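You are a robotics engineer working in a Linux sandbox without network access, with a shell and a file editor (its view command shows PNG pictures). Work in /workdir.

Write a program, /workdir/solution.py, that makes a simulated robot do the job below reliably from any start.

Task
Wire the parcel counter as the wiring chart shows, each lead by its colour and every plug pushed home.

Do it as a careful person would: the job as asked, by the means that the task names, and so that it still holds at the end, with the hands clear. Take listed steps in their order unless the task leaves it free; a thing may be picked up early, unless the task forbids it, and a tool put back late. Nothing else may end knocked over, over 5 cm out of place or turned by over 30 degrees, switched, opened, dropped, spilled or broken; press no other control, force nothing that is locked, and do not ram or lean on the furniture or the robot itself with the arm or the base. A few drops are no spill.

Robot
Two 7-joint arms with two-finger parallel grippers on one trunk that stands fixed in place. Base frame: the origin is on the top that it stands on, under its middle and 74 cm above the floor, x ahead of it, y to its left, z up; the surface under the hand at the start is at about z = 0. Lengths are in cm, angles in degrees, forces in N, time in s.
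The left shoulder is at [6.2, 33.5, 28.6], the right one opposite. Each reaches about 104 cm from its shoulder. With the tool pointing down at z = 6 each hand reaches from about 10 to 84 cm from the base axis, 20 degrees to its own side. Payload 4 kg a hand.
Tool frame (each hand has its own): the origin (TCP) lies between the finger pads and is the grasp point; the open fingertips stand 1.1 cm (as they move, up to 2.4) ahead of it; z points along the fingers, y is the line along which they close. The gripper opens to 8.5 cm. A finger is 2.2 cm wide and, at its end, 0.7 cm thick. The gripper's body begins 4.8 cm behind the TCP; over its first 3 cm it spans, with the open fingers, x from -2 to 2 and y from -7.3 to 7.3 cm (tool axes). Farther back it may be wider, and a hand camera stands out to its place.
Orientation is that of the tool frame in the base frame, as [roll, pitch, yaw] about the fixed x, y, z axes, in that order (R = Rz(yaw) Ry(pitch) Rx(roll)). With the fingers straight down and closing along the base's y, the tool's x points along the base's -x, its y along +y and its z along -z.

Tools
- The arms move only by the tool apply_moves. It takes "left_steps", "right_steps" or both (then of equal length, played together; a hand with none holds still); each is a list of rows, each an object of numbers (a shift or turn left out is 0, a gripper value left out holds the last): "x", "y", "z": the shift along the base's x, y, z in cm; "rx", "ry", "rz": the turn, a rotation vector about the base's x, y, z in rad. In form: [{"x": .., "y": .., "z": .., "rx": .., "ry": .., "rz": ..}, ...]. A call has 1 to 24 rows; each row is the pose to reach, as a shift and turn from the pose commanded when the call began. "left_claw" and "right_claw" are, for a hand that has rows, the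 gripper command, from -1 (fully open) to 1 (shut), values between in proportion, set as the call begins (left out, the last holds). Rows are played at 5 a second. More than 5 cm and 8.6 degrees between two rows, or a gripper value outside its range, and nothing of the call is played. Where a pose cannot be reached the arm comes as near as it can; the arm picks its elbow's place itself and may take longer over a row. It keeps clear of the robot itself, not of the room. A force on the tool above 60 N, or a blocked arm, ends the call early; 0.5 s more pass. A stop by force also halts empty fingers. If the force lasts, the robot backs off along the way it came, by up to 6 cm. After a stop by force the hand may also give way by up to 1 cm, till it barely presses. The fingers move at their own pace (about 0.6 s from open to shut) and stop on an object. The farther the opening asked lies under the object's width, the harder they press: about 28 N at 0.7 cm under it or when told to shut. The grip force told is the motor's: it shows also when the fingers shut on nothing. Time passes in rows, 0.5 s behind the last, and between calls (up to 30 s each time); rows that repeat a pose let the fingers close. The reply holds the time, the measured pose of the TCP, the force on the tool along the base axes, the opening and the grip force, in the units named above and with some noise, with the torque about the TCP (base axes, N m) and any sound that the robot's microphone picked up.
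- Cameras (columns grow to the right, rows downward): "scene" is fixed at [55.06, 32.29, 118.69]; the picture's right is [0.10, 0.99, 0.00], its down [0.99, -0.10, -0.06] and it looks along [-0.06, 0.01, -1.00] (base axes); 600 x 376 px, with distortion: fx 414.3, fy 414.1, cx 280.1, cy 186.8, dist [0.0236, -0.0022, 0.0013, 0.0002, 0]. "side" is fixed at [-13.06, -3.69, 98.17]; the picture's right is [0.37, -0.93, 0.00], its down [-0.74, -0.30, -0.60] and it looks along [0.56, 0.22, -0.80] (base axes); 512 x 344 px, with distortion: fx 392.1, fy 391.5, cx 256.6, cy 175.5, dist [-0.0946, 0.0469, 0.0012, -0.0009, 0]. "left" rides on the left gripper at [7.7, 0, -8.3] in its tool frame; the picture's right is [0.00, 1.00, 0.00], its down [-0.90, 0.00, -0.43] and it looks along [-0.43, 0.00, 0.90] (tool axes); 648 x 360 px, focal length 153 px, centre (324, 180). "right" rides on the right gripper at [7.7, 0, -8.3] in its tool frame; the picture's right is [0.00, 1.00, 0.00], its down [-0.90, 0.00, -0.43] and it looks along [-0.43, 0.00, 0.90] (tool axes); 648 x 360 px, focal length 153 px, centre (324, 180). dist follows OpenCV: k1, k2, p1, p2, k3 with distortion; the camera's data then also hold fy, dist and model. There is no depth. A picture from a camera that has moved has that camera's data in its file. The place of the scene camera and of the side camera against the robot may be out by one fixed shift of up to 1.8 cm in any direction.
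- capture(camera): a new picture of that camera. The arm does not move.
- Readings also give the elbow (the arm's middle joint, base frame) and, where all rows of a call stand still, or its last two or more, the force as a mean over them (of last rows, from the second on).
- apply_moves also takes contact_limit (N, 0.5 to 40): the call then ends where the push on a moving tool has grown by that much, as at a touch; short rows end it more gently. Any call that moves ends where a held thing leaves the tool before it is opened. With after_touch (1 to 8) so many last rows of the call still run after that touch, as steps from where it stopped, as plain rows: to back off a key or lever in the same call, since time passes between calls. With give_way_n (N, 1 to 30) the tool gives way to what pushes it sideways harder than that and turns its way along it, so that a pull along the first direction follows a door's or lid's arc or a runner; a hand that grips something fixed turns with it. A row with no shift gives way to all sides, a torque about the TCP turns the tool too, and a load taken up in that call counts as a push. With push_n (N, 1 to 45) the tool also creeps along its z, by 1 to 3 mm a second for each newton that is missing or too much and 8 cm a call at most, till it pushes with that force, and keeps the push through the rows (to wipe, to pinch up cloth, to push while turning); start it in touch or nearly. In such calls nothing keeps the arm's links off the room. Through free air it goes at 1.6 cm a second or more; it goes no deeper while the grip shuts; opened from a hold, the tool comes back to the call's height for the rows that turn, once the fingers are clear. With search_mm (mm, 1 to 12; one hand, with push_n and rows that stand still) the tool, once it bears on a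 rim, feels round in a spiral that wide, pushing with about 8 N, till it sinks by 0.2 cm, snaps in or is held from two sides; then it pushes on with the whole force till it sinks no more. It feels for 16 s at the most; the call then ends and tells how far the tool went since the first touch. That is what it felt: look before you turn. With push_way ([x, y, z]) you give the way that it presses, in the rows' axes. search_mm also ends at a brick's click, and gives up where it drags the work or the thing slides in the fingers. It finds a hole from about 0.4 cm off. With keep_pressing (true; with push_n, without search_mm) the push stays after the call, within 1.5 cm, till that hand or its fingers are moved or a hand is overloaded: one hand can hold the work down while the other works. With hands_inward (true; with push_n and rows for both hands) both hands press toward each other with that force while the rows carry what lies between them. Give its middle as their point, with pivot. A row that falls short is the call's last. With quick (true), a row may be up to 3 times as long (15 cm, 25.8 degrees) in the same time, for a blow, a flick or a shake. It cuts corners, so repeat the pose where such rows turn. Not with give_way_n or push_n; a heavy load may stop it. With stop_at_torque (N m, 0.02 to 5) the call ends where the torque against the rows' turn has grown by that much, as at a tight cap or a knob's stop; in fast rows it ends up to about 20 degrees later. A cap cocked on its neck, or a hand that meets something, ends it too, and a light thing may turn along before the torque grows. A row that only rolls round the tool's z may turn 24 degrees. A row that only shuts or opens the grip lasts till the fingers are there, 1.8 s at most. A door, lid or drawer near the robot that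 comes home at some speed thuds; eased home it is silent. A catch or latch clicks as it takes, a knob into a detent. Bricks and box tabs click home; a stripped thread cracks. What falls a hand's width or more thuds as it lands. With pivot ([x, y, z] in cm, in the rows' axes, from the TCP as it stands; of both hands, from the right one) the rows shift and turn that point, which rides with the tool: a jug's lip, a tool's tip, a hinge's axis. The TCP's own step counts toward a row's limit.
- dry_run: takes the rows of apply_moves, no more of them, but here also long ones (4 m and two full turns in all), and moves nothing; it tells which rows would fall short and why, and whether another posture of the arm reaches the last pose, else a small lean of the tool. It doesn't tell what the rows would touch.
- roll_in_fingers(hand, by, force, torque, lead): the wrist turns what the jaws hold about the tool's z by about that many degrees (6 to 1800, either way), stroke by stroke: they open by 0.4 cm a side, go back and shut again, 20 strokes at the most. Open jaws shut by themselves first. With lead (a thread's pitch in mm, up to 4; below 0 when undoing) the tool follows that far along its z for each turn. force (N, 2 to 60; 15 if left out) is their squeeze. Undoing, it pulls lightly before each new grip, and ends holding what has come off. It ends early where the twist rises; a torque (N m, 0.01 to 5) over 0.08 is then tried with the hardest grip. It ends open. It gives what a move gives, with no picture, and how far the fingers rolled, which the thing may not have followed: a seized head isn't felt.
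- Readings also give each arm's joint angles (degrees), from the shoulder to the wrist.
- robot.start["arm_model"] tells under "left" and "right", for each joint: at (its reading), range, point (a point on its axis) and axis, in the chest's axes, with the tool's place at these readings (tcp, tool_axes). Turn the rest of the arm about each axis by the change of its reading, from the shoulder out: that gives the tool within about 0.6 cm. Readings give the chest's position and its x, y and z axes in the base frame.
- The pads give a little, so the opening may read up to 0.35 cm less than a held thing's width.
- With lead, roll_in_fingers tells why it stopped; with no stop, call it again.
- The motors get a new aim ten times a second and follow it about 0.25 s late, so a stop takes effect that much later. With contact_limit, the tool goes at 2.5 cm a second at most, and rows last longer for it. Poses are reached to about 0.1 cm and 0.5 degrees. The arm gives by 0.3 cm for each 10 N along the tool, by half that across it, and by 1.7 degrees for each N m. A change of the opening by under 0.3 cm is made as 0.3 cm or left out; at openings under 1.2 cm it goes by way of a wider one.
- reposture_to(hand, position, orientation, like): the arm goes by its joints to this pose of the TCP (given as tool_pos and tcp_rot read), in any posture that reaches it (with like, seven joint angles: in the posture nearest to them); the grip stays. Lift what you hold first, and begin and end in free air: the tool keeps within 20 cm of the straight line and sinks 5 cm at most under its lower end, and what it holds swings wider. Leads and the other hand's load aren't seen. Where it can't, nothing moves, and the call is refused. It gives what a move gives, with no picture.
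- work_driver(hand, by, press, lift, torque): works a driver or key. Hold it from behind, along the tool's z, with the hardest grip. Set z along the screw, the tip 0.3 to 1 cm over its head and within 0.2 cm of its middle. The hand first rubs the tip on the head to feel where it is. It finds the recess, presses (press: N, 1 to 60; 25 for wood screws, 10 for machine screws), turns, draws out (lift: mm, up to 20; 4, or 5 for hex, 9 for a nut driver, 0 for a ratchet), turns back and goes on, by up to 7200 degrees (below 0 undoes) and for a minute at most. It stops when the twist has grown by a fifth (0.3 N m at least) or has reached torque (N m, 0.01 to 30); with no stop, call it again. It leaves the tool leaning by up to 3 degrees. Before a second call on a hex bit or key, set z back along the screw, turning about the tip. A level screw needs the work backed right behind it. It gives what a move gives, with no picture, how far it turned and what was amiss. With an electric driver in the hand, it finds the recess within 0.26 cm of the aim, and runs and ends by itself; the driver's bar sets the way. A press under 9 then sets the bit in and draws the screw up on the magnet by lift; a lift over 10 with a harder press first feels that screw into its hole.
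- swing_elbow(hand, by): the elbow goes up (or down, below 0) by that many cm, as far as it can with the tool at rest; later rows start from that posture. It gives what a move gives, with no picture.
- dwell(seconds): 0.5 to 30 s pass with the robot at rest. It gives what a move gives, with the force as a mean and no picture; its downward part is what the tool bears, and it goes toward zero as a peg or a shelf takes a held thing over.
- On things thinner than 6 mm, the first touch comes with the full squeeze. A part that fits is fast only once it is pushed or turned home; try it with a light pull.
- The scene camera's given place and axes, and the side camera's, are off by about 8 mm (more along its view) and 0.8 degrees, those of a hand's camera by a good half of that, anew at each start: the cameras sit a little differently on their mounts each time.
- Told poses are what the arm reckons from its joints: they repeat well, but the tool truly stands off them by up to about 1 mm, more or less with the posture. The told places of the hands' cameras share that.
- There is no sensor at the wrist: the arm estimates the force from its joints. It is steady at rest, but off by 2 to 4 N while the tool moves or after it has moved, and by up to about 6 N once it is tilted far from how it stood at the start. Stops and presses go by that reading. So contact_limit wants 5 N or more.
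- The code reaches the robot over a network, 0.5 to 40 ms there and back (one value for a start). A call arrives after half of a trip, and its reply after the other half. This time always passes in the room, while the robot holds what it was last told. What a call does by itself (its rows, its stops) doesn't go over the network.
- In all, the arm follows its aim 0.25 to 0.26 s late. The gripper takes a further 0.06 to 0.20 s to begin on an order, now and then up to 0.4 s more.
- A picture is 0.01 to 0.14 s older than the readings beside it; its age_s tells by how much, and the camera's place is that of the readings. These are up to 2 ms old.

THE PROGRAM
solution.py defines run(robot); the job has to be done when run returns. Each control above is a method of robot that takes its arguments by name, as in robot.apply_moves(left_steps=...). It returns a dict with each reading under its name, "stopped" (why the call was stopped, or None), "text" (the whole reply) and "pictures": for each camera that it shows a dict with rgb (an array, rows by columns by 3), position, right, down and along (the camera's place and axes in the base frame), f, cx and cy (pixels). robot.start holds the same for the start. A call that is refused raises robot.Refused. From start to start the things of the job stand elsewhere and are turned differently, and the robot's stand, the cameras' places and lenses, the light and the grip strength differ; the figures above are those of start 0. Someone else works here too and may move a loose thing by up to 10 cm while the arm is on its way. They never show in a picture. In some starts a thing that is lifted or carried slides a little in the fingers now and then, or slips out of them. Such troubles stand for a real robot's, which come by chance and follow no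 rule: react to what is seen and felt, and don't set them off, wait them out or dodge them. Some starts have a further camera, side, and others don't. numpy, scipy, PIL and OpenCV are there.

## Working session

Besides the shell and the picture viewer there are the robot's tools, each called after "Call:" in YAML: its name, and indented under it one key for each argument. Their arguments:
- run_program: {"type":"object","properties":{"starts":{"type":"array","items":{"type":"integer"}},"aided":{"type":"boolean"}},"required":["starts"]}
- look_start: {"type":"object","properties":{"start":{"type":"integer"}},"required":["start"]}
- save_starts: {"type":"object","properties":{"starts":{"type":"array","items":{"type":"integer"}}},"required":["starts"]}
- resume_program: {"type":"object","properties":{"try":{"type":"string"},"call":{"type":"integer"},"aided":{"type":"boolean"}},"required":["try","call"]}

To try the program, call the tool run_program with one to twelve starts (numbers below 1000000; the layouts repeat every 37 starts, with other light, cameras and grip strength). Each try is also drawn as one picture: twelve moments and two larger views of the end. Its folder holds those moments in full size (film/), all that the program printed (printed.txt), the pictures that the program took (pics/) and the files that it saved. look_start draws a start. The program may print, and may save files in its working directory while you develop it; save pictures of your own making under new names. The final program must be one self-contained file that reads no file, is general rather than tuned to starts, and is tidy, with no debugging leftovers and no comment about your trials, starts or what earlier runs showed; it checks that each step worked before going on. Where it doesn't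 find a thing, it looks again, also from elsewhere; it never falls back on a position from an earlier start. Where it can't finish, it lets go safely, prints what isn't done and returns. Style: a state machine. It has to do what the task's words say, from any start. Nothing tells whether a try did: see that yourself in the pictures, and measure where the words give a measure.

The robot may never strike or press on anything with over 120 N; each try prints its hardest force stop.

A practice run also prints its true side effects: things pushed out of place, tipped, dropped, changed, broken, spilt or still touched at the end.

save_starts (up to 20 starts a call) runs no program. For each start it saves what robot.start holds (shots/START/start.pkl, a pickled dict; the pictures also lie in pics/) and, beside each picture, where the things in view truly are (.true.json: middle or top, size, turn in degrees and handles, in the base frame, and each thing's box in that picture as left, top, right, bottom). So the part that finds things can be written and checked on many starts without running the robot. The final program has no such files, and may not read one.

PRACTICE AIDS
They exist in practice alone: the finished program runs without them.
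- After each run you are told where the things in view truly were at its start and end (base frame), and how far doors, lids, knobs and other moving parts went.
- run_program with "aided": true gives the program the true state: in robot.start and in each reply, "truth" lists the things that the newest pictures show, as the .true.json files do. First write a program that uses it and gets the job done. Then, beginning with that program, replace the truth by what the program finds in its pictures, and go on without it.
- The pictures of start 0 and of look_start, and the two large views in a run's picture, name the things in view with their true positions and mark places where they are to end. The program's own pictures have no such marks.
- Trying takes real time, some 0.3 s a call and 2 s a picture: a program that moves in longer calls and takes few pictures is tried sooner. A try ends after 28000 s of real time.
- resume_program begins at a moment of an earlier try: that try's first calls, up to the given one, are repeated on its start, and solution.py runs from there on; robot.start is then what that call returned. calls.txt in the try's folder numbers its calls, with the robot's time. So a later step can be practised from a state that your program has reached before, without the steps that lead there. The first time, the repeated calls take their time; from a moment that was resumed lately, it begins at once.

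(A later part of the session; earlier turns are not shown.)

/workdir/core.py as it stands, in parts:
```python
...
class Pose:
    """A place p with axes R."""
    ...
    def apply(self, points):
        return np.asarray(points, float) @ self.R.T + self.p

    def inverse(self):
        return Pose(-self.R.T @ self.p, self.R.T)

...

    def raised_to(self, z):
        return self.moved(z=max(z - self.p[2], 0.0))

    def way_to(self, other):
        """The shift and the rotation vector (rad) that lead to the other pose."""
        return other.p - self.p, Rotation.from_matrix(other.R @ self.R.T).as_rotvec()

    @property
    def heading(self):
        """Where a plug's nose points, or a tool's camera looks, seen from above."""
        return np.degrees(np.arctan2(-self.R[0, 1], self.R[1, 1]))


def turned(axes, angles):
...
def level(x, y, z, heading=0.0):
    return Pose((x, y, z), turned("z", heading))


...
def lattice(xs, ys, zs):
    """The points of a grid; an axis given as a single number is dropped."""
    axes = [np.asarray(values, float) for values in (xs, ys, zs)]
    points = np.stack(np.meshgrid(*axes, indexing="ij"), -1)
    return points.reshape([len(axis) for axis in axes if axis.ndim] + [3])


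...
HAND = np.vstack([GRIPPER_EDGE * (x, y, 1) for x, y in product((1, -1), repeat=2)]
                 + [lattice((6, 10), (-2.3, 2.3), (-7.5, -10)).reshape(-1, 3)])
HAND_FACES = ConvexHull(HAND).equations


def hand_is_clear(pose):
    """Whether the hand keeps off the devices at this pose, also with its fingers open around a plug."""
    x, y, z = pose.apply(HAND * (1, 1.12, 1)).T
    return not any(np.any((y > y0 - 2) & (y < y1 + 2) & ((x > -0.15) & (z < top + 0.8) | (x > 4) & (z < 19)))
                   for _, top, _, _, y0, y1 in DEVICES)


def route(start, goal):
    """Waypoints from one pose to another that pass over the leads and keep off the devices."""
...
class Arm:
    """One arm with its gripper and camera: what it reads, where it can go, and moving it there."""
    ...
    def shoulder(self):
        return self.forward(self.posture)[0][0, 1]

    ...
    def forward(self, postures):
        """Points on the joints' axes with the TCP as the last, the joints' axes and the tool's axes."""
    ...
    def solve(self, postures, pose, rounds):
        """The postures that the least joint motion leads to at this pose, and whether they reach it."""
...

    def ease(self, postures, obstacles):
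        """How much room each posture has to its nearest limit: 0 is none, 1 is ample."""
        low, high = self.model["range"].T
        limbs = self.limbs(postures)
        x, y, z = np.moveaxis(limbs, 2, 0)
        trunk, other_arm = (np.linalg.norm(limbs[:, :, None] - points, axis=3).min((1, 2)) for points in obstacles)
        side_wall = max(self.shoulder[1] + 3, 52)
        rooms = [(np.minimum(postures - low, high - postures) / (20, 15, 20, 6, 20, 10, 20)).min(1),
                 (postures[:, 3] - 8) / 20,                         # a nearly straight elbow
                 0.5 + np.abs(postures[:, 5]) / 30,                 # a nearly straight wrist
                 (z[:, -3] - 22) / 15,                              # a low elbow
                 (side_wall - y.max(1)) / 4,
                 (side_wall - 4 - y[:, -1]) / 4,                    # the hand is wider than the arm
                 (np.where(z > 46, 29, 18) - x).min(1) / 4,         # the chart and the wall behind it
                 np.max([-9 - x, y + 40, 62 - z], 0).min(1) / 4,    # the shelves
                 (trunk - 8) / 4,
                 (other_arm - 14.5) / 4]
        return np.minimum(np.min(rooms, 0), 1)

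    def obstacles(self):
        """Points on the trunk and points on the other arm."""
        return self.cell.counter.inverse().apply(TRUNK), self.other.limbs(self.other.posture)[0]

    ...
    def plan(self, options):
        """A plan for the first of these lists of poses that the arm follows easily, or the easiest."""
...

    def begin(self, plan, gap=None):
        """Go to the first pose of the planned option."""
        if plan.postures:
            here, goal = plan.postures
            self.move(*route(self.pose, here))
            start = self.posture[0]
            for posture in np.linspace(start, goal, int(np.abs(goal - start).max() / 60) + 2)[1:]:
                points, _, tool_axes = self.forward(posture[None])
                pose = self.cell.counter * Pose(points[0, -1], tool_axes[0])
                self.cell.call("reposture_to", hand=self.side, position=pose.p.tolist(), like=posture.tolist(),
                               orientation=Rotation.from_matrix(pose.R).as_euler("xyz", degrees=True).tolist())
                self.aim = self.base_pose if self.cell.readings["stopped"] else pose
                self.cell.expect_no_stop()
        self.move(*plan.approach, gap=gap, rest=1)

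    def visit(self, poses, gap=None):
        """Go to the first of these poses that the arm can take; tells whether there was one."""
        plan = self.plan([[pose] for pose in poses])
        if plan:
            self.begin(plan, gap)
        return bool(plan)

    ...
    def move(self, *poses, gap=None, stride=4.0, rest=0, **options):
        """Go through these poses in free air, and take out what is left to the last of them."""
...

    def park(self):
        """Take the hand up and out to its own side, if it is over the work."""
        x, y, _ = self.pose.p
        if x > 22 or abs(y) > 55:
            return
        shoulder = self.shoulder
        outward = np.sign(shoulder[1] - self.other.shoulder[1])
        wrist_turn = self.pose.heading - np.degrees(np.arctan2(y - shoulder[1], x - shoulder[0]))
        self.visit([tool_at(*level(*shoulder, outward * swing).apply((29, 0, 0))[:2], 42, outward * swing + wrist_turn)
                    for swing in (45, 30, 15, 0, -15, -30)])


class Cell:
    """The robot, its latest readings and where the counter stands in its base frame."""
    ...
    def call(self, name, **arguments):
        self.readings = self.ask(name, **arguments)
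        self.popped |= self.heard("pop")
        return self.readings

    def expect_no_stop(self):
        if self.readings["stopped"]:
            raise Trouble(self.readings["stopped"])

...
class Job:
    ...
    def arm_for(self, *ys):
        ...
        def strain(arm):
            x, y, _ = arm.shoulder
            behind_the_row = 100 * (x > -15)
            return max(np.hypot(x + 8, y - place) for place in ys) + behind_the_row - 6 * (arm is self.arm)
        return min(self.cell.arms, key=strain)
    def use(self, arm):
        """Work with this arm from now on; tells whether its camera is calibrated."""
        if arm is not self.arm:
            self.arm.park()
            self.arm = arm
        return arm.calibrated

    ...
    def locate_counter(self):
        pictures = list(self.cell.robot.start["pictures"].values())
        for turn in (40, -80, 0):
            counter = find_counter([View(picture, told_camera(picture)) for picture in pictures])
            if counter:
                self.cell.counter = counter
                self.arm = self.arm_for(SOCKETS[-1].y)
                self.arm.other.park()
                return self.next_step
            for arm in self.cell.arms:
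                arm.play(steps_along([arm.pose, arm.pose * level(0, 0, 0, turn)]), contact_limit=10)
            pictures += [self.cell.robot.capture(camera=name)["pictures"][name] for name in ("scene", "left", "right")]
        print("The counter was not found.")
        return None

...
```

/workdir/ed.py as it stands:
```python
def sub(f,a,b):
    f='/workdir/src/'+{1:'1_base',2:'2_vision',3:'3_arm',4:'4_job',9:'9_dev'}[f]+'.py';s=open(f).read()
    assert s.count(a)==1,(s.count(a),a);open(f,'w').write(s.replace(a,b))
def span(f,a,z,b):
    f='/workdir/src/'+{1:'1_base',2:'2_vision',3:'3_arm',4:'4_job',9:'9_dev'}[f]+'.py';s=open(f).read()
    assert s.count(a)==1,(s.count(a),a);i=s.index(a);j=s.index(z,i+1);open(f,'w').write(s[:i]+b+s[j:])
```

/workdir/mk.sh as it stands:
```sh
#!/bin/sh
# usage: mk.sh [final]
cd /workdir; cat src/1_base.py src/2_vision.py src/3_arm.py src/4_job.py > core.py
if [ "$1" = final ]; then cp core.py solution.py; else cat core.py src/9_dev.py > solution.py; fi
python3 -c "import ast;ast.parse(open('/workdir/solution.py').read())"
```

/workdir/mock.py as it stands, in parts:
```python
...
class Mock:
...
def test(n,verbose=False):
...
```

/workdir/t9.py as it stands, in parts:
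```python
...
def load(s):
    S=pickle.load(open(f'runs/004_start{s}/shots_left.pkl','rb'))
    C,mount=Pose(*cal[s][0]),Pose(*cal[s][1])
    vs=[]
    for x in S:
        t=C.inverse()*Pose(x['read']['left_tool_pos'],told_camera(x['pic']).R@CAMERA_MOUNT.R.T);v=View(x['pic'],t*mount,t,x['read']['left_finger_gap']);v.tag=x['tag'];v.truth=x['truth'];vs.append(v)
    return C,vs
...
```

View /workdir/v/a.png

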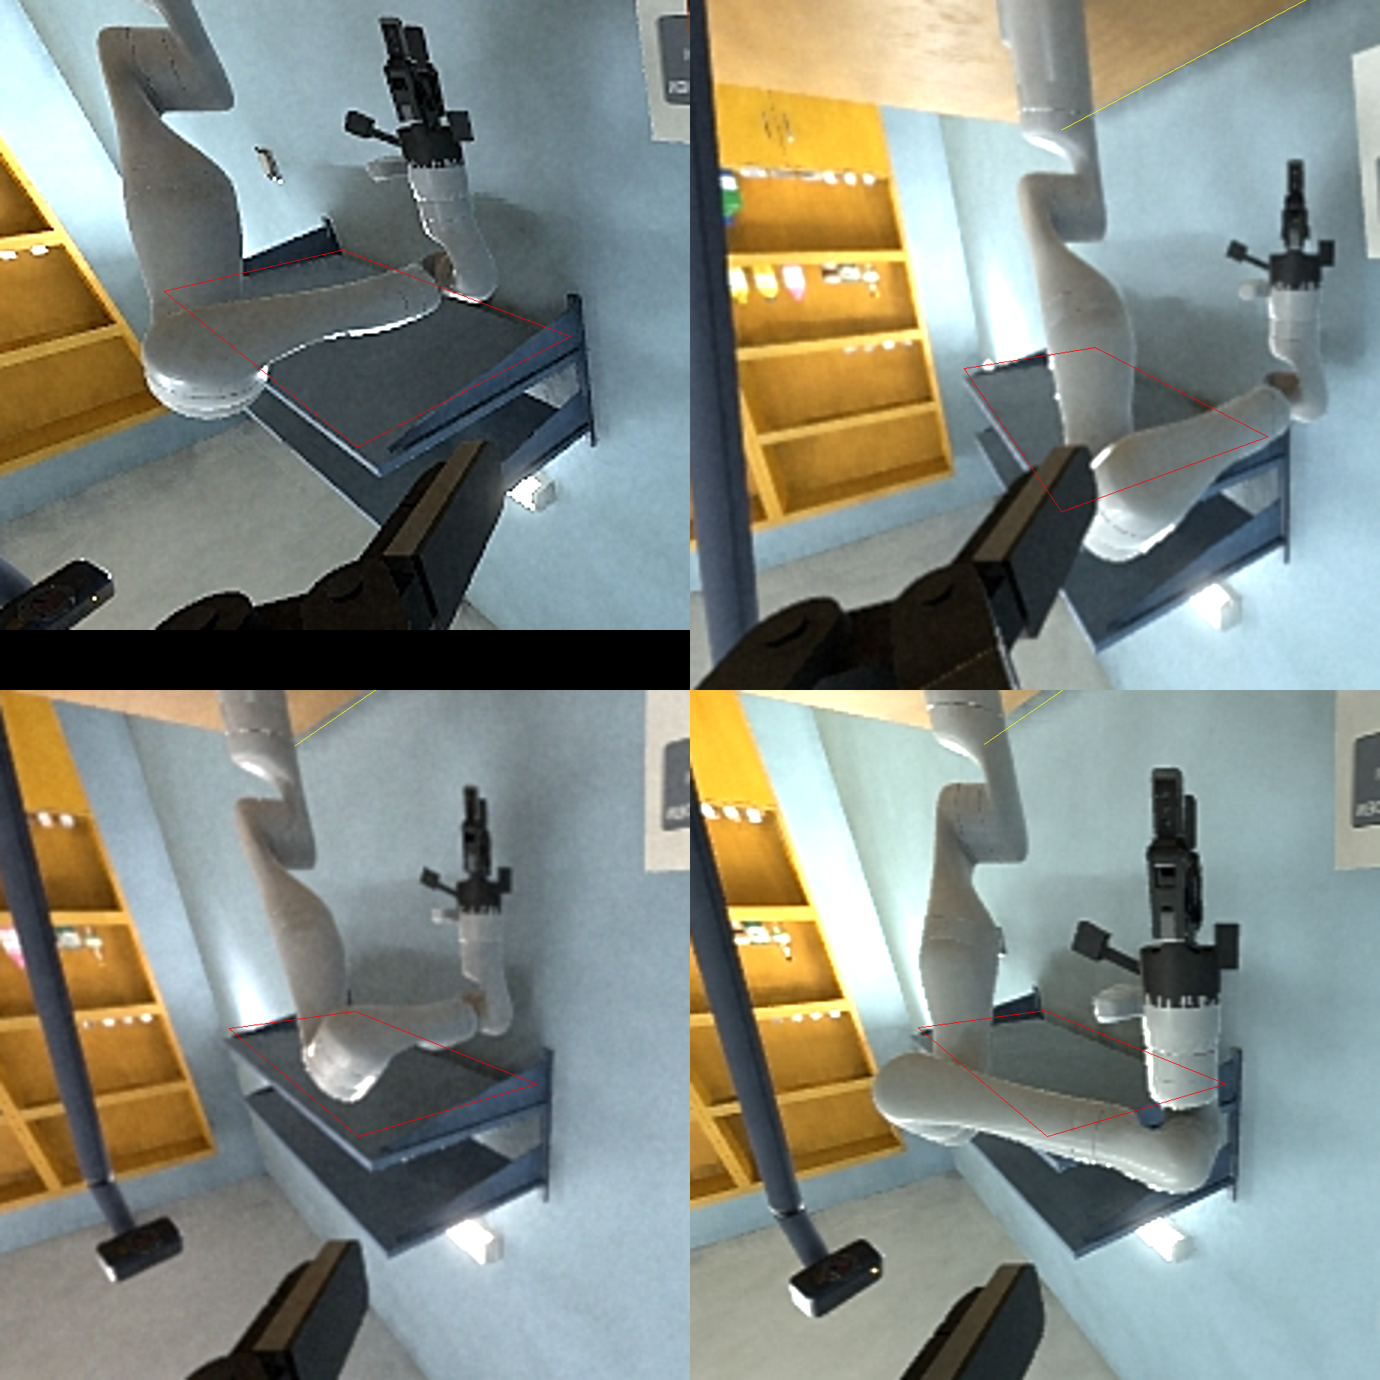

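```bash
cd /workdir && cat > e1.py <<'E'
from ed import *
span(3,'    def ease(self, postures, obstacles):','    def obstacles(self):','''    def rooms(self, postures, obstacles):
        """For each kind of limit, how much room each posture has to it: 0 is none, 1 is ample."""
        low, high = self.model["range"].T
        limbs = self.limbs(postures)
        x, y, z = np.moveaxis(limbs, 2, 0)
        trunk, other_arm = (least_distance(limbs, points) for points in obstacles)
        side_wall = max(self.shoulder[1] + 3, 52)
        chart_or_wall = np.where((z > 46) | (y < -42), 29, 18)
        shelf = 62 - np.maximum(x, 0) / 4
        return np.array([(np.minimum(postures - low, high - postures) / (20, 15, 20, 6, 20, 10, 20)).min(1),
                         (postures[:, 3] - 8) / 20,            # a nearly straight elbow
                         0.5 + np.abs(postures[:, 5]) / 30,    # a nearly straight wrist
                         (z[:, -3] - 22) / 15,                 # a low elbow
                         (side_wall - y.max(1)) / 4,
                         (side_wall - 4 - y[:, -1]) / 4,       # the hand is wider than the arm
                         (chart_or_wall - x).min(1) / 4,
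                         np.max([-9 - x, y + 40, shelf - z], 0).min(1) / 4,
                         (trunk - 8) / 4,
                         (other_arm - 14.5) / 4])

    def ease(self, postures, obstacles):
        """How much room each posture has to its nearest limit."""
        return np.minimum(self.rooms(postures, obstacles).min(0), 1)

''')
sub(3,'''def hand_is_clear(pose):''','''def least_distance(limbs, points):
    """For each set of points on an arm, how near it comes to these points."""
    return np.linalg.norm(limbs[:, :, None] - points, axis=3).min((1, 2))


def hand_is_clear(pose):''')
sub(3,'''HAND_FACES = ConvexHull(HAND).equations
''','''HAND_FACES = ConvexHull(HAND).equations

WORK_SPACE = lattice((-14, -4), np.arange(-36, 37, 12), (20, 40)).reshape(-1, 3)    # where a working hand goes
''')
sub(3,'''    @property
    def other(self):''','''    @property
    def beside_the_row(self):
        return self.shoulder[0] > -15

    @property
    def other(self):''')
span(3,'    def begin(self, plan, gap=None):','    def visit(self','''    def change_posture(self, goal):
        """Turn the joints evenly to these angles."""
        start = self.posture[0]
        for posture in np.linspace(start, goal, int(np.abs(goal - start).max() / 60) + 2)[1:]:
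            points, _, tool_axes = self.forward(posture[None])
            pose = self.cell.counter * Pose(points[0, -1], tool_axes[0])
            self.cell.call("reposture_to", hand=self.side, position=pose.p.tolist(), like=posture.tolist(),
                           orientation=Rotation.from_matrix(pose.R).as_euler("xyz", degrees=True).tolist())
            self.aim = self.base_pose if self.cell.readings["stopped"] else pose
            self.cell.expect_no_stop()

    def begin(self, plan, gap=None):
        """Go to the first pose of the planned option."""
        if plan.postures:
            here, goal = plan.postures
            self.move(*route(self.pose, here))
            self.change_posture(goal)
        self.move(*plan.approach, gap=gap, rest=1)

''')
sub(3,'''        """Take the hand up and out to its own side, if it is over the work."""
        x, y, _ = self.pose.p
        if x > 22 or abs(y) > 55:
            return
''','''        """Take the hand up and out to its own side, if it is over the work."""
        x, y, _ = self.pose.p
        if abs(y) > 55:
            return
''')
sub(3,'''    def park(self):''','''    def make_way(self):
        """Get out of the other arm's way."""
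        if not self.beside_the_row:
            self.park()
        elif least_distance(self.limbs(self.posture), WORK_SPACE)[0] < 18:
            self.tuck_in()

    def tuck_in(self):
        """Fold the arm away between the row, the wall and the shelves, coming no nearer to any of them."""
        goals = []
        for bearing, height in product(range(-30, 61, 15), (14, 21)):
            place = level(*self.shoulder[:2], height, bearing).apply((23, 0, 0))
            seeds = self.posture + self.chance.normal(0, 20, (60, 7))
            postures, reached = self.solve(seeds, Pose(place, self.pose.R), 20)
            goals += list(postures[reached])
        goals, obstacles = np.array(goals), self.obstacles()
        least_rooms = np.minimum(self.rooms(self.posture, obstacles) - 0.05, 0.1)
        for part in np.linspace(0.1, 1, 10):
            goals = goals[(self.rooms(self.posture + part * (goals - self.posture), obstacles) > least_rooms).all(0)]
        goals = goals[self.ease(goals, obstacles) > 0.2]
        if len(goals):
            self.change_posture(goals[least_distance(self.limbs(goals), WORK_SPACE).argmax()])

    def park(self):''')
sub(4,'''            behind_the_row = 100 * (x > -15)
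            return max(np.hypot(x + 8, y - place) for place in ys) + behind_the_row - 6 * (arm is self.arm)''','''            return max(np.hypot(x + 8, y - place) for place in ys) + 100 * arm.beside_the_row - 6 * (arm is self.arm)''')
sub(4,'self.arm.park()','self.arm.make_way()')
sub(4,'self.arm.other.park()','self.arm.other.make_way()')
E
cp -r src src_b; python3 e1.py; ./mk.sh; cat > t38.py <<'E'
import sys
from mock import *
for n in map(int,sys.argv[1:]):
    m=Mock(n);c=Cell(m);c.counter=m.C
    print(n,'C',m.C.p[:2].round(),round(m.C.heading));a=c.arms[1]
    for k in range(2):
        P=a.forward(a.posture)[0][0]
        print('  sh',P[1].round(),'el',P[3].round(),'tcp',P[7].round(),'hd',round(a.pose.heading),'q',a.posture[0].round(),'ease %.2f'%a.ease(a.posture,a.obstacles())[0],'d',least_distance(a.limbs(a.posture),WORK_SPACE))
        if not k:a.make_way()
        if not m.n['rep']:break
print(a.model['range'].T)
E
python3 t38.py 0 1 2 26 18 21 13 7 1128 1131 2011 2055 2053 2005 2026 31
```

```text
0 C [55. 24.] -45
  sh [  5. -75.  29.] el [ -2. -53.  63.] tcp [ 28. -54.  24.] hd 45 q [-118.  -33.  -82.  112.  -34.   76. -133.] ease -0.34 d [27.08]
1 C [58. 28.] -45
  sh [  6. -80.  29.] el [ -2. -58.  64.] tcp [ 29. -58.  24.] hd 45 q [-118.  -32.  -83.  112.  -34.   75. -134.] ease -0.44 d [31.78]
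2 C [58. 28.] -45
  sh [  6. -80.  29.] el [ -2. -50.  57.] tcp [ 29. -58.  24.] hd 45 q [-122.  -46.  -72.  112.  -43.   87. -120.] ease -0.14 d [22.7]
26 C [58. 28.] -44
  sh [  5. -80.  29.] el [ -2. -48.  55.] tcp [ 28. -58.  24.] hd 44 q [-124.  -50.  -68.  112.  -45.   91. -116.] ease -0.09 d [19.49]
18 C [44. 14.] -45
  sh [  5. -60.  29.] el [ -2. -36.  62.] tcp [ 29. -38.  24.] hd 45 q [-119.  -36.  -80.  112.  -36.   78. -130.] ease -2.64 d [14.58]
  sh [  6. -60.  29.] el [-13. -43.  62.] tcp [ 17. -40.  21.] hd 45 q [ -90.  -37.  -65.  129.  -35.   72. -138.] ease 0.26 d [16.4]
21 C [51. 21.] -44
  sh [  5. -69.  29.] el [ 27. -79.  63.] tcp [ 28. -48.  24.] hd 44 q [111. -35.  81. 115.  36.  74. 137.] ease -2.06 d [34.42]
13 C [54. 26.] -44
  sh [  6. -76.  29.] el [ -1. -54.  64.] tcp [ 29. -54.  24.] hd 44 q [-118.  -32.  -83.  112.  -34.   75. -134.] ease -0.44 d [27.9]
7 C [57. 29.] -44
  sh [  6. -81.  29.] el [ -1. -57.  62.] tcp [ 29. -59.  24.] hd 44 q [-119.  -36.  -80.  112.  -36.   78. -130.] ease -0.17 d [30.47]
1128 C [43. 14.] -42
  sh [  3. -60.  29.] el [ -2. -28.  55.] tcp [ 27. -39.  24.] hd 42 q [-124.  -50.  -68.  112.  -45.   91. -116.] ease -2.30 d [8.99]
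  sh [  3. -60.  29.] el [-14. -45.  64.] tcp [ 14. -40.  21.] hd 42 q [ -84.  -33.  -68.  129.  -32.   69. -147.] ease 0.30 d [17.49]
1131 C [51. 21.] -44
  sh [  5. -70.  29.] el [-15. -48.  59.] tcp [  4. -23.  31.] hd 44 q [-94. -43. -94.  78. 137. -97.  -8.] ease 0.58 d [8.55]
  sh [  5. -70.  29.] el [-12. -55.  64.] tcp [ 16. -50.  21.] hd 44 q [-86. -32. -67. 129. 148. -68.  35.] ease 0.28 d [24.71]
2011 C [53. 25.] -46
  sh [  8. -75.  29.] el [-12. -53.  58.] tcp [  7. -28.  32.] hd 46 q [-94. -44. -92.  77. 136. -98.  -7.] ease 0.39 d [11.54]
2055 C [61. 33.] -44
  sh [  6. -86.  29.] el [ -8. -56.  55.] tcp [ 23. -59.  24.] hd 44 q [-110.  -51.  -68.  112.  -46.   92. -129.] ease 0.22 d [25.17]
2053 C [42. 15.] -44
  sh [  7. -60.  29.] el [  1. -28.  55.] tcp [ 30. -38.  24.] hd 44 q [-124.  -50.  -68.  112.  -45.   91. -116.] ease -3.05 d [10.57]
  sh [  7. -60.  29.] el [ -2. -39.  64.] tcp [ 23. -43.  14.] hd 44 q [-114.  -32.  -86.  137.  -41.   53. -124.] ease 0.35 d [16.02]
2005 C [57. 29.] -44
  sh [  6. -81.  29.] el [ -0. -49.  55.] tcp [ 29. -59.  24.] hd 44 q [-124.  -50.  -68.  112.  -45.   91. -116.] ease -0.16 d [20.28]
2026 C [58. 28.] -44
  sh [  5. -80.  29.] el [ -1. -48.  55.] tcp [ 28. -58.  24.] hd 44 q [-124.  -50.  -68.  112.  -45.   91. -116.] ease -0.10 d [19.53]
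31 C [59. 29.] -44
  sh [  5. -82.  29.] el [ -1. -50.  55.] tcp [ 28. -60.  24.] hd 44 q [-124.  -50.  -68.  112.  -45.   91. -116.] ease -0.10 d [20.77]
[[-175. -126. -175.    2. -175. -117. -175.]
 [ 175.  126.  175.  145.  175.  117.  175.]]
```

```bash
cd /workdir && python3 t38.py 2090 2016; sed -i 's/WORK_SPACE)\[0\] < 18/WORK_SPACE)[0] < 14/' src/3_arm.py; ./mk.sh; (python3 mock.py 18v 2090v 1128v > m1.txt & python3 mock.py 2053v 1131v 26v > m2.txt; wait); cat m1.txt m2.txt
```

```text
2090 C [42. 15.] -42
  sh [  5. -60.  29.] el [ -1. -35.  62.] tcp [ 29. -39.  24.] hd 42 q [-119.  -36.  -80.  112.  -36.   78. -130.] ease -2.80 d [14.06]
  sh [  5. -60.  29.] el [-13. -43.  63.] tcp [ 17. -40.  21.] hd 42 q [ -85.  -35.  -66.  129.  -34.   70. -144.] ease 0.37 d [16.68]
2016 C [43. 14.] -44
  sh [  6. -60.  29.] el [ -1. -36.  62.] tcp [ 29. -38.  24.] hd 44 q [-119.  -36.  -80.  112.  -36.   78. -130.] ease -2.80 d [14.35]
  sh [  6. -60.  29.] el [  3. -36.  63.] tcp [ 26. -48.  14.] hd 44 q [-129.  -33.  -84.  137.  -42.   55. -106.] ease 0.25 d [15.78]
[[-175. -126. -175.    2. -175. -117. -175.]
 [ 175.  126.  175.  145.  175.  117.  175.]]
18 [44. 14.] -45 {'dry': 78, 'move': 151, 'rep': 30, 'pic': 78} t339 cpu6 L:calibr o0 e1.00* | L:survey o1 e0.80 | L:survey o2 e1.00 | L:survey o1 e0.82 | L:survey o0 e0.77 | L:survey o0 e1.00 | L:survey o0 e1.00 | sv6 | L:read_c o0 e1.00 | L:choose o0 e1.00* | L:inspec9 o16 e1.00 | L:go_ove9 o34 e0.90* | raked | L:choose9 o4 e0.91 | L:inspec8 o16 e0.75 | L:go_ove8 o0 e0.89* | L:choose8 o0 e1.00 | L:inspec9 o2 e1.00 | L:go_ove9 o3 e0.66 | L:choose9 o0 e1.00 | L:inspec7 o0 e1.00 | L:go_ove7 o0 e1.00 | L:choose7 o0 e0.87 | L:inspec6 o0 e1.00 | L:go_ove6 o3 e1.00 | L:choose6 o0 e1.00* | L:inspec5 o2 e0.71 | L:go_ove5 o0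 e1.00* | L:choose5 o0 e1.00 | L:inspec4 o0 e1.00 | L:go_ove4 o0 e1.00 | L:choose4 o0 e1.00 | L:inspec2 o0 e1.00 | L:go_ove2 o0 e1.00 | L:choose2 o0 e1.00 | L:inspec1 o0 e1.00 | L:go_ove1 o0 e1.00 | L:choose1 o0 e1.00 | L:inspec3 o0 e1.00 | L:go_ove3 o0 e1.00 | L:choose3 o0 e1.00 | L:inspec0 o0 e1.00 | L:go_ove0 o0 e1.00 | L:check_1 o0 e1.00 | L:check_2 o0 e1.00 | L:check_3 o0 e1.00 | L:check_4 o0 e1.00 | L:check_5 o0 e1.00 | L:check_6 o0 e1.00 | L:check_7 o0 e1.00 | L:check_8 o2 e0.84 | L:check_9 o2 e1.00* | L:finish9 o1 e1.00 | Every plug is home.
2090 [42. 15.] -42 {'dry': 139, 'move': 175, 'pic': 100, 'rep': 20} t362 cpu24 synth | L:calibr o3 e1.00 | L:survey o1 e1.00* | L:survey o2 e1.00 | L:survey o2 e1.00 | L:survey o1 e1.00 | L:survey o0 e1.00 | L:survey o0 e1.00 | sv6 | L:read_c o0 e0.97 | L:choose o0 e0.95* | L:inspec9 o16 e1.00 | L:go_ove9 o83 e0.92 | raked | L:choose9 o0 e0.95 | L:inspec9 o16 e0.85 | plan_grip: no way was found to take the orange plug | L:choose9 o0 e0.85 | L:inspec8 o0 e1.00 | L:go_ove8 o2 e1.00 | L:choose8 o0 e0.77 | L:inspec9 o16 e0.86 | plan_grip: no way was found to take the orange plug | L:choose9 o0 e0.63 | L:inspec9 o16 e0.87 | plan_grip: no way was found to take the orange plug | L:choose9 o2 e0.87 | L:inspec7 o0 e0.86 | L:go_ove7 o0 e0.81 | L:choose7 o2 e1.00 | L:inspec6 o0 e0.99 | L:go_ove6 o3 e1.00* | L:choose6 o0 e0.95 | L:inspec9 o16 e1.00 | plan_grip: no way was found to take the orange plug | L:choose9 o0 e0.95 | L:inspec9 o16 e1.00 | plan_grip: no way was found to take the orange plug | L:choose9 o0 e0.95 | L:inspec9 o16 e1.00 | plan_grip: no way was found to take the orange plug | L:choose9 o0 e0.95 | L:inspec9 o16 e1.00 | plan_grip: no way was found to take the orange plug | L:choose9 o0 e0.95 | L:inspec9 o16 e1.00 | plan_grip: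 no way was found to take the orange plug | L:choose9 o0 e0.95 | L:inspec9 o16 e1.00 | plan_grip: no way was found to take the orange plug | L:choose9 o0 e0.95 | L:inspec9 o16 e1.00 | plan_grip: no way was found to take the orange plug | L:choose9 o0 e0.95 | L:inspec9 o16 e1.00 | plan_grip: no way was found to take the orange plug | L:choose9 o0 e0.95 | L:inspec9 o16 e1.00 | plan_grip: no way was found to take the orange plug | L:choose9 o0 e0.95 | L:inspec9 o16 e1.00 | plan_grip: no way was found to take the orange plug | L:choose9 o0 e1.00* | L:inspec5 o0 e1.00 | L:go_ove5 o0 e0.85 | L:choose5 o0 e1.00 | L:inspec4 o0 e1.00 | L:go_ove4 o0 e1.00* | L:choose4 o0 e1.00 | L:inspec1 o0 e1.00 | L:go_ove1 o0 e1.00 | L:choose1 o0 e1.00 | L:inspec2 o0 e1.00 | L:go_ove2 o0 e1.00 | L:choose2 o0 e1.00 | L:inspec3 o0 e1.00 | L:go_ove3 o0 e1.00 | L:choose3 o0 e1.00 | L:inspec1 o0 e1.00 | L:go_ove1 o0 e1.00 | L:choose1 o0 e1.00 | L:inspec0 o0 e1.00 | L:go_ove0 o0 e1.00 | L:check_1 o0 e1.00 | L:check_2 o0 e1.00 | L:check_3 o0 e1.00 | L:check_4 o0 e1.00 | L:check_5 o0 e1.00 | L:check_6 o0 e1.00 | L:check_7 o0 e0.93 | L:check_8 o0 e1.00* | L:finish8 o1 e1.00 | Not done, no plug is home in: modem LAN
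1128 [43. 14.] -42 {'rep': 26, 'dry': 102, 'move': 171, 'pic': 82} t361 cpu10 L:calibr o3 e0.97 | L:survey o1 e1.00* | L:survey o2 e1.00 | L:survey o2 e1.00 | L:survey o1 e1.00 | L:survey o0 e1.00 | L:survey o0 e1.00 | sv6 | L:read_c o0 e1.00 | L:choose o0 e1.00* | L:inspec9 o16 e0.91 | L:go_ove9 o32 e1.00* | raked | L:choose9 o4 e0.81 | L:inspec8 o0 e1.00 | L:go_ove8 o2 e0.96* | L:choose8 o0 e1.00 | L:inspec9 o0 e0.61 | L:go_ove9 o6 e0.25 | L:choose9 o0 e1.00 | L:inspec9 o0 e1.00 | L:go_ove9 o16 e1.00 | L:choose9 o0 e1.00 | L:inspec9 o0 e1.00 | L:go_ove9 o3 e0.67 | L:choose9 o0 e0.64 | L:inspec7 o0 e1.00 | L:go_ove7 o0 e0.80 | L:choose7 o0 e0.69 | L:inspec6 o0 e1.00 | L:go_ove6 o3 e1.00 | L:choose6 o0 e1.00* | L:inspec5 o2 e0.74 | L:go_ove5 o0 e1.00* | L:choose5 o0 e1.00 | L:inspec4 o0 e1.00 | L:go_ove4 o0 e1.00 | L:choose4 o0 e1.00 | L:inspec1 o0 e1.00 | L:go_ove1 o0 e1.00 | L:choose1 o0 e1.00 | L:inspec2 o0 e1.00 | L:go_ove2 o0 e1.00 | L:choose2 o0 e1.00 | L:inspec3 o0 e1.00 | L:go_ove3 o0 e1.00 | L:choose3 o0 e1.00 | L:inspec0 o0 e1.00 | L:go_ove0 o0 e1.00 | L:check_1 o0 e1.00 | L:check_2 o0 e1.00 | L:check_3 o0 e1.00 | L:check_4 o0 e1.00 | L:check_5 o0 e1.00 | L:check_6 o0 e1.00 | L:check_7 o0 e0.89 | L:check_8 o0 e1.00* | L:check_9 o0 e1.00 | L:finish9 o1 e0.73 | Every plug is home.
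2053 [42. 15.] -44 {'rep': 33, 'dry': 132, 'move': 271, 'pic': 98} t532 cpu14 L:calibr o3 e0.84 | L:survey o1 e1.00* | L:survey o2 e1.00 | L:survey o2 e1.00 | L:survey o1 e1.00 | L:survey o0 e0.61 | L:survey o2 e0.74 | sv6 | L:read_c o0 e1.00 | L:choose o4 e0.90 | L:inspec8 o0 e1.00 | L:go_ove8 o3 e0.84 | L:choose8 o4 e1.00 | L:inspec7 o14 e1.00 | L:go_ove7 o0 e1.00* | L:choose7 o0 e1.00 | L:inspec9 o16 e1.00 | L:go_ove9 o57 e0.91* | raked | L:choose9 o1 e1.00 | L:inspec9 o3 e0.96 | L:go_ove9 o15 e0.67* | L:choose9 o2 e0.79 | L:inspec9 o0 e0.77 | L:go_ove9 o0 e0.88 | L:choose9 o2 e0.97 | L:inspec9 o0 e0.97 | L:go_ove9 o0 e0.85 | L:choose9 o2 e0.74 | L:inspec9 o0 e0.74 | L:go_ove9 o0 e0.85 | L:choose9 o2 e0.93 | L:inspec6 o0 e0.92 | L:go_ove6 o2 e0.61 | L:choose6 o2 e0.84 | L:inspec5 o0 e1.00 | L:go_ove5 o0 e1.00 | L:choose5 o2 e0.73 | L:inspec9 o0 e0.74 | L:go_ove9 o0 e0.65 | L:choose9 o0 e0.95* | L:inspec9 o3 e1.00 | L:go_ove9 o0 e1.00* | L:choose9 o0 e1.00 | L:inspec9 o0 e1.00 | L:go_ove9 o0 e1.00 | L:choose9 o0 e1.00 | L:inspec9 o0 e1.00 | L:go_ove9 o0 e1.00 | L:choose9 o0 e1.00 | L:inspec9 o0 e1.00 | L:go_ove9 o0 e1.00 | L:choose9 o0 e1.00 | L:inspec9 o0 e1.00 | L:go_ove9 o0 e1.00 | L:choose9 o0 e1.00 | L:inspec9 o0 e1.00 | L:go_ove9 o0 e1.00 | L:choose9 o0 e1.00 | L:inspec9 o0 e1.00 | L:go_ove9 o0 e1.00 | L:choose9 o0 e1.00 | L:inspec9 o0 e1.00 | L:go_ove9 o0 e1.00 | L:choose9 o0 e1.00* | L:inspec4 o0 e1.00 | L:go_ove4 o0 e1.00* | L:choose4 o0 e1.00 | L:inspec2 o0 e1.00 | L:go_ove2 o0 e0.99 | L:choose2 o0 e1.00 | L:inspec1 o0 e1.00 | L:go_ove1 o0 e1.00 | L:choose1 o0 e1.00 | L:inspec3 o0 e1.00 | L:go_ove3 o0 e1.00 | L:choose3 o0 e1.00 | L:inspec0 o0 e1.00 | L:go_ove0 o0 e1.00 | L:check_1 o0 e1.00 | L:check_2 o0 e1.00 | L:check_3 o0 e1.00 | L:check_4 o0 e1.00 | L:check_5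 o0 e1.00 | L:check_6 o0 e0.96 | L:check_7 o0 e1.00* | L:check_8 o0 e1.00 | L:finish8 o1 e1.00 | Not done, no plug is home in: modem LAN
1131 [51. 21.] -44 {'rep': 18, 'dry': 75, 'move': 141, 'pic': 76} t289 cpu6 L:calibr o1 e0.71 | L:survey o2 e0.74 | L:survey o2 e1.00 | L:survey o1 e0.91 | L:survey o0 e0.85 | L:survey o0 e1.00 | L:survey o0 e1.00 | sv6 | L:read_c o0 e1.00 | L:choose o4 e0.65 | L:inspec6 o3 e0.92 | L:go_ove6 o0 e0.65 | L:choose6 o3 e0.67 | L:inspec7 o16 e1.00 | L:go_ove7 o2 e0.62 | L:choose7 o3 e0.74 | L:inspec8 o16 e1.00 | L:go_ove8 o0 e0.97* | L:choose8 o0 e1.00 | L:inspec9 o0 e1.00 | L:go_ove9 o0 e0.96 | L:choose9 o0 e1.00* | L:inspec5 o0 e1.00 | L:go_ove5 o0 e0.99 | L:choose5 o0 e1.00 | L:inspec4 o0 e1.00 | L:go_ove4 o0 e1.00 | L:choose4 o0 e1.00 | L:inspec2 o0 e1.00 | L:go_ove2 o0 e1.00 | L:choose2 o0 e1.00 | L:inspec3 o0 e1.00 | L:go_ove3 o0 e1.00 | L:choose3 o0 e1.00 | L:inspec1 o0 e1.00 | L:go_ove1 o0 e1.00 | L:choose1 o0 e1.00 | L:inspec0 o0 e1.00 | L:go_ove0 o0 e1.00 | L:check_1 o0 e1.00 | L:check_2 o0 e1.00 | L:check_3 o0 e1.00 | L:check_4 o0 e1.00 | L:check_5 o0 e1.00 | L:check_6 o0 e0.91 | L:check_7 o0 e1.00* | L:check_8 o0 e1.00 | L:check_9 o0 e1.00* | L:finish9 o4 e0.68 | Every plug is home.
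26 [58. 28.] -44 {'dry': 63, 'move': 150, 'pic': 78, 'rep': 14} t296 cpu6 L:calibr o3 e0.94 | L:survey o2 e1.00 | L:survey o1 e0.84 | L:survey o0 e0.75 | L:survey o0 e1.00 | L:survey o0 e1.00 | L:survey o0 e1.00 | sv6 | L:read_c o0 e1.00 | L:choose o1 e0.92 | L:inspec8 o16 e1.00 | L:go_ove8 o3 e0.80* | L:choose8 o0 e0.92 | L:inspec9 o0 e1.00 | L:go_ove9 o6 e1.00 | L:choose9 o0 e1.00* | L:inspec7 o0 e0.79 | L:go_ove7 o0 e1.00* | L:choose7 o0 e1.00 | L:inspec6 o0 e1.00 | L:go_ove6 o0 e1.00 | L:choose6 o0 e1.00 | L:inspec5 o0 e1.00 | L:go_ove5 o0 e1.00 | L:choose5 o0 e1.00 | L:inspec1 o0 e1.00 | L:go_ove1 o0 e1.00 | L:choose1 o0 e1.00 | L:inspec3 o0 e1.00 | L:go_ove3 o0 e1.00 | L:choose3 o0 e1.00 | L:inspec0 o0 e1.00 | L:go_ove0 o0 e0.73 | L:choose0 o0 e1.00 | L:inspec2 o0 e1.00 | L:go_ove2 o0 e1.00 | L:choose2 o0 e1.00 | L:inspec4 o0 e1.00 | L:go_ove4 o0 e1.00 | L:choose4 o0 e1.00 | L:inspec2 o0 e1.00 | L:go_ove2 o0 e1.00 | L:check_1 o0 e1.00 | L:check_0 o2 e1.00 | L:check_3 o0 e1.00 | L:check_4 o0 e1.00 | L:check_5 o0 e1.00 | L:check_6 o0 e1.00 | L:check_7 o0 e1.00 | L:check_8 o0 e1.00 | L:check_9 o0 e0.64 | L:finish9 o0 e1.00 | Every plug is home.
```

```bash
cd /workdir && cat > t40.py <<'E'
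import mock,sys
from mock import *
def away(a):
    a.change_posture(np.array([70,-40,-62,129,-35,72,-138.]))
Arm.make_way=away
for n in sys.argv[1:]:test(int(n),False)
E
(python3 t40.py 18 2090 1128 > m1.txt & python3 t40.py 2053 2016 > m2.txt; wait); cat m1.txt m2.txt; python3 - <<'E'
from mock import *
for n in (18,2090,2016,2053,1128):
    m=Mock(n);print(n,m.C.p,m.C.heading,[(c,(m.C.inverse()*p).p.round(1).tolist()) for c,p in m.plugs if c=='orange'])
E
```

```text
18 [44. 14.] -45 {'rep': 36, 'dry': 76, 'move': 152, 'pic': 78} t343 cpu6 L:calibr o0 e1.00* | sv6 | L:choose o0 e1.00* | L:go_ove9 o38 e0.85* | raked | L:choose9 o0 e1.00* | L:go_ove9 o3 e1.00 | L:go_ove8 o2 e1.00 | L:choose8 o0 e1.00* | L:go_ove6 o3 e1.00 | L:choose6 o0 e1.00* | L:go_ove5 o0 e1.00* | L:check_9 o0 e1.00* | Every plug is home.
2090 [42. 15.] -42 {'rep': 30, 'dry': 115, 'move': 280, 'pic': 100} t537 cpu8 synth | L:survey o1 e1.00* | L:survey o1 e0.99* | L:survey o0 e1.00* | sv6 | L:read_c o0 e1.00* | L:go_ove9 o61 e1.00 | raked | L:go_ove9 o2 e1.00* | L:go_ove6 o3 e0.89 | L:choose9 o0 e1.00* | L:go_ove5 o0 e1.00* | L:go_ove4 o0 e1.00* | Not done, no plug is home in: modem LAN
1128 [43. 14.] -42 {'rep': 49, 'dry': 92, 'move': 174, 'pic': 82} t409 cpu11 L:survey o1 e1.00* | L:survey o0 e1.00* | sv6 | L:choose o0 e1.00* | L:go_ove9 o32 e1.00* | raked | L:go_ove8 o0 e0.85* | L:go_ove9 o2 e1.00* | L:go_ove9 o2 e1.00 | L:go_ove9 o3 e1.00 | L:choose9 o0 e1.00* | L:go_ove6 o3 e1.00 | L:choose6 o0 e1.00* | L:go_ove5 o0 e1.00* | L:check_9 o0 e1.00* | Every plug is home.
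2053 [42. 15.] -44 {'rep': 45, 'dry': 105, 'move': 271, 'pic': 98} t548 cpu10 L:survey o1 e1.00* | L:survey o0 e0.62* | L:survey o0 e1.00* | sv6 | L:read_c o0 e1.00* | L:choose o0 e1.00* | L:go_ove9 o57 e0.85* | raked | L:go_ove9 o2 e1.00* | L:go_ove6 o3 e0.92 | L:choose9 o0 e1.00* | L:check_7 o0 e1.00* | Not done, no plug is home in: modem LAN
2016 [43. 14.] -44 {'rep': 36, 'dry': 81, 'move': 163, 'pic': 80} t365 cpu8 L:survey o1 e1.00* | L:survey o0 e0.84* | L:survey o0 e1.00* | sv6 | L:go_ove9 o57 e1.00* | raked | L:go_ove9 o10 e1.00* | L:go_ove9 o6 e1.00 | L:go_ove8 o2 e0.82 | L:choose8 o0 e1.00* | L:go_ove6 o3 e1.00 | L:choose6 o0 e1.00* | L:go_ove5 o0 e1.00* | L:check_9 o0 e1.00* | Every plug is home.
18 [44.16 13.77  0.  ] -44.91668141328831 [('orange', [-11.9, -28.0, 0.7]), ('orange', [-14.2, -33.0, 0.7])]
2090 [41.7  14.93  0.  ] -42.0 [('orange', [-10.7, -26.6, 0.7]), ('orange', [-13.2, -31.4, 0.7])]
2016 [42.89 14.19  0.  ] -43.99999999999999 [('orange', [-11.1, -27.2, 0.7]), ('orange', [-13.5, -32.2, 0.7])]
2053 [42.17 14.88  0.  ] -43.99999999999999 [('orange', [-10.1, -27.2, 0.7]), ('orange', [-12.5, -32.2, 0.7])]
1128 [43.19 13.59  0.  ] -42.0 [('orange', [-12.7, -26.6, 0.7]), ('orange', [-15.3, -31.5, 0.7])]
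```

```bash
cd /workdir && cat > t41.py <<'E'
import pickle,glob,numpy as np
G={}
for f in sorted(glob.glob('runs/01[4-9]*/log.pkl')+glob.glob('runs/02*/log.pkl')):
    n=int(f.split('start')[1].split('/')[0])
    try:L=pickle.load(open(f,'rb'));p,R=L['log'][-1]['job']['counter']
    except Exception as e:continue
    G.setdefault(n%37,[]).append((p[0],p[1],np.degrees(np.arctan2(R[1,0],R[0,0]))))
for k in sorted(G):print(k,len(G[k]),np.mean(G[k],0).round(1),np.ptp(G[k],axis=0).round(1),end='; ')
pickle.dump({k:np.mean(v,0) for k,v in G.items()},open('counters.pkl','wb'))
E
python3 t41.py
```

```text
0 1 [ 54.9  24.5 -44.7] [0. 0. 0.]; 1 2 [ 58.3  28.  -44.9] [0. 0. 0.]; 3 1 [ 58.3  27.9 -45. ] [0. 0. 0.]; 4 1 [ 58.3  27.9 -45. ] [0. 0. 0.]; 5 1 [ 41.5 -19.    0. ] [0. 0. 0.]; 6 1 [ 54.8  24.4 -45. ] [0. 0. 0.]; 8 1 [ 54.9  24.5 -44.8] [0. 0. 0.]; 10 1 [ 51.2  20.9 -44.8] [0. 0. 0.]; 11 1 [ 58.2  28.  -45. ] [0. 0. 0.]; 12 1 [ 58.3  28.  -44.8] [0. 0. 0.]; 13 1 [ 54.8  24.4 -45.1] [0. 0. 0.]; 16 1 [ 58.2  28.  -45. ] [0. 0. 0.]; 17 1 [ 54.7  24.4 -45. ] [0. 0. 0.]; 18 3 [ 44.1  13.9 -44.9] [0.1 0.2 0.2]; 21 2 [ 51.3  20.9 -45. ] [0.1 0.  0.1]; 22 1 [ 54.8  24.4 -45. ] [0. 0. 0.]; 23 1 [ 61.8  31.5 -44.9] [0. 0. 0.]; 24 1 [ 54.7  24.4 -44.9] [0. 0. 0.]; 25 1 [ 58.3  28.  -45.1] [0. 0. 0.]; 26 1 [ 58.3  28.  -44.9] [0. 0. 0.]; 27 1 [ 58.3  28.  -44.9] [0. 0. 0.]; 28 1 [ 58.3  27.9 -45.1] [0. 0. 0.]; 30 2 [ 58.3  27.9 -45. ] [0.1 0.  0. ]; 32 2 [ 58.3  27.9 -45. ] [0. 0. 0.]; 33 1 [ 58.4  28.  -44.8] [0. 0. 0.]; 34 1 [41.4  0.9 -0. ] [0. 0. 0.]; 35 2 [ 58.3  28.  -45. ] [0. 0. 0.]; 
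```

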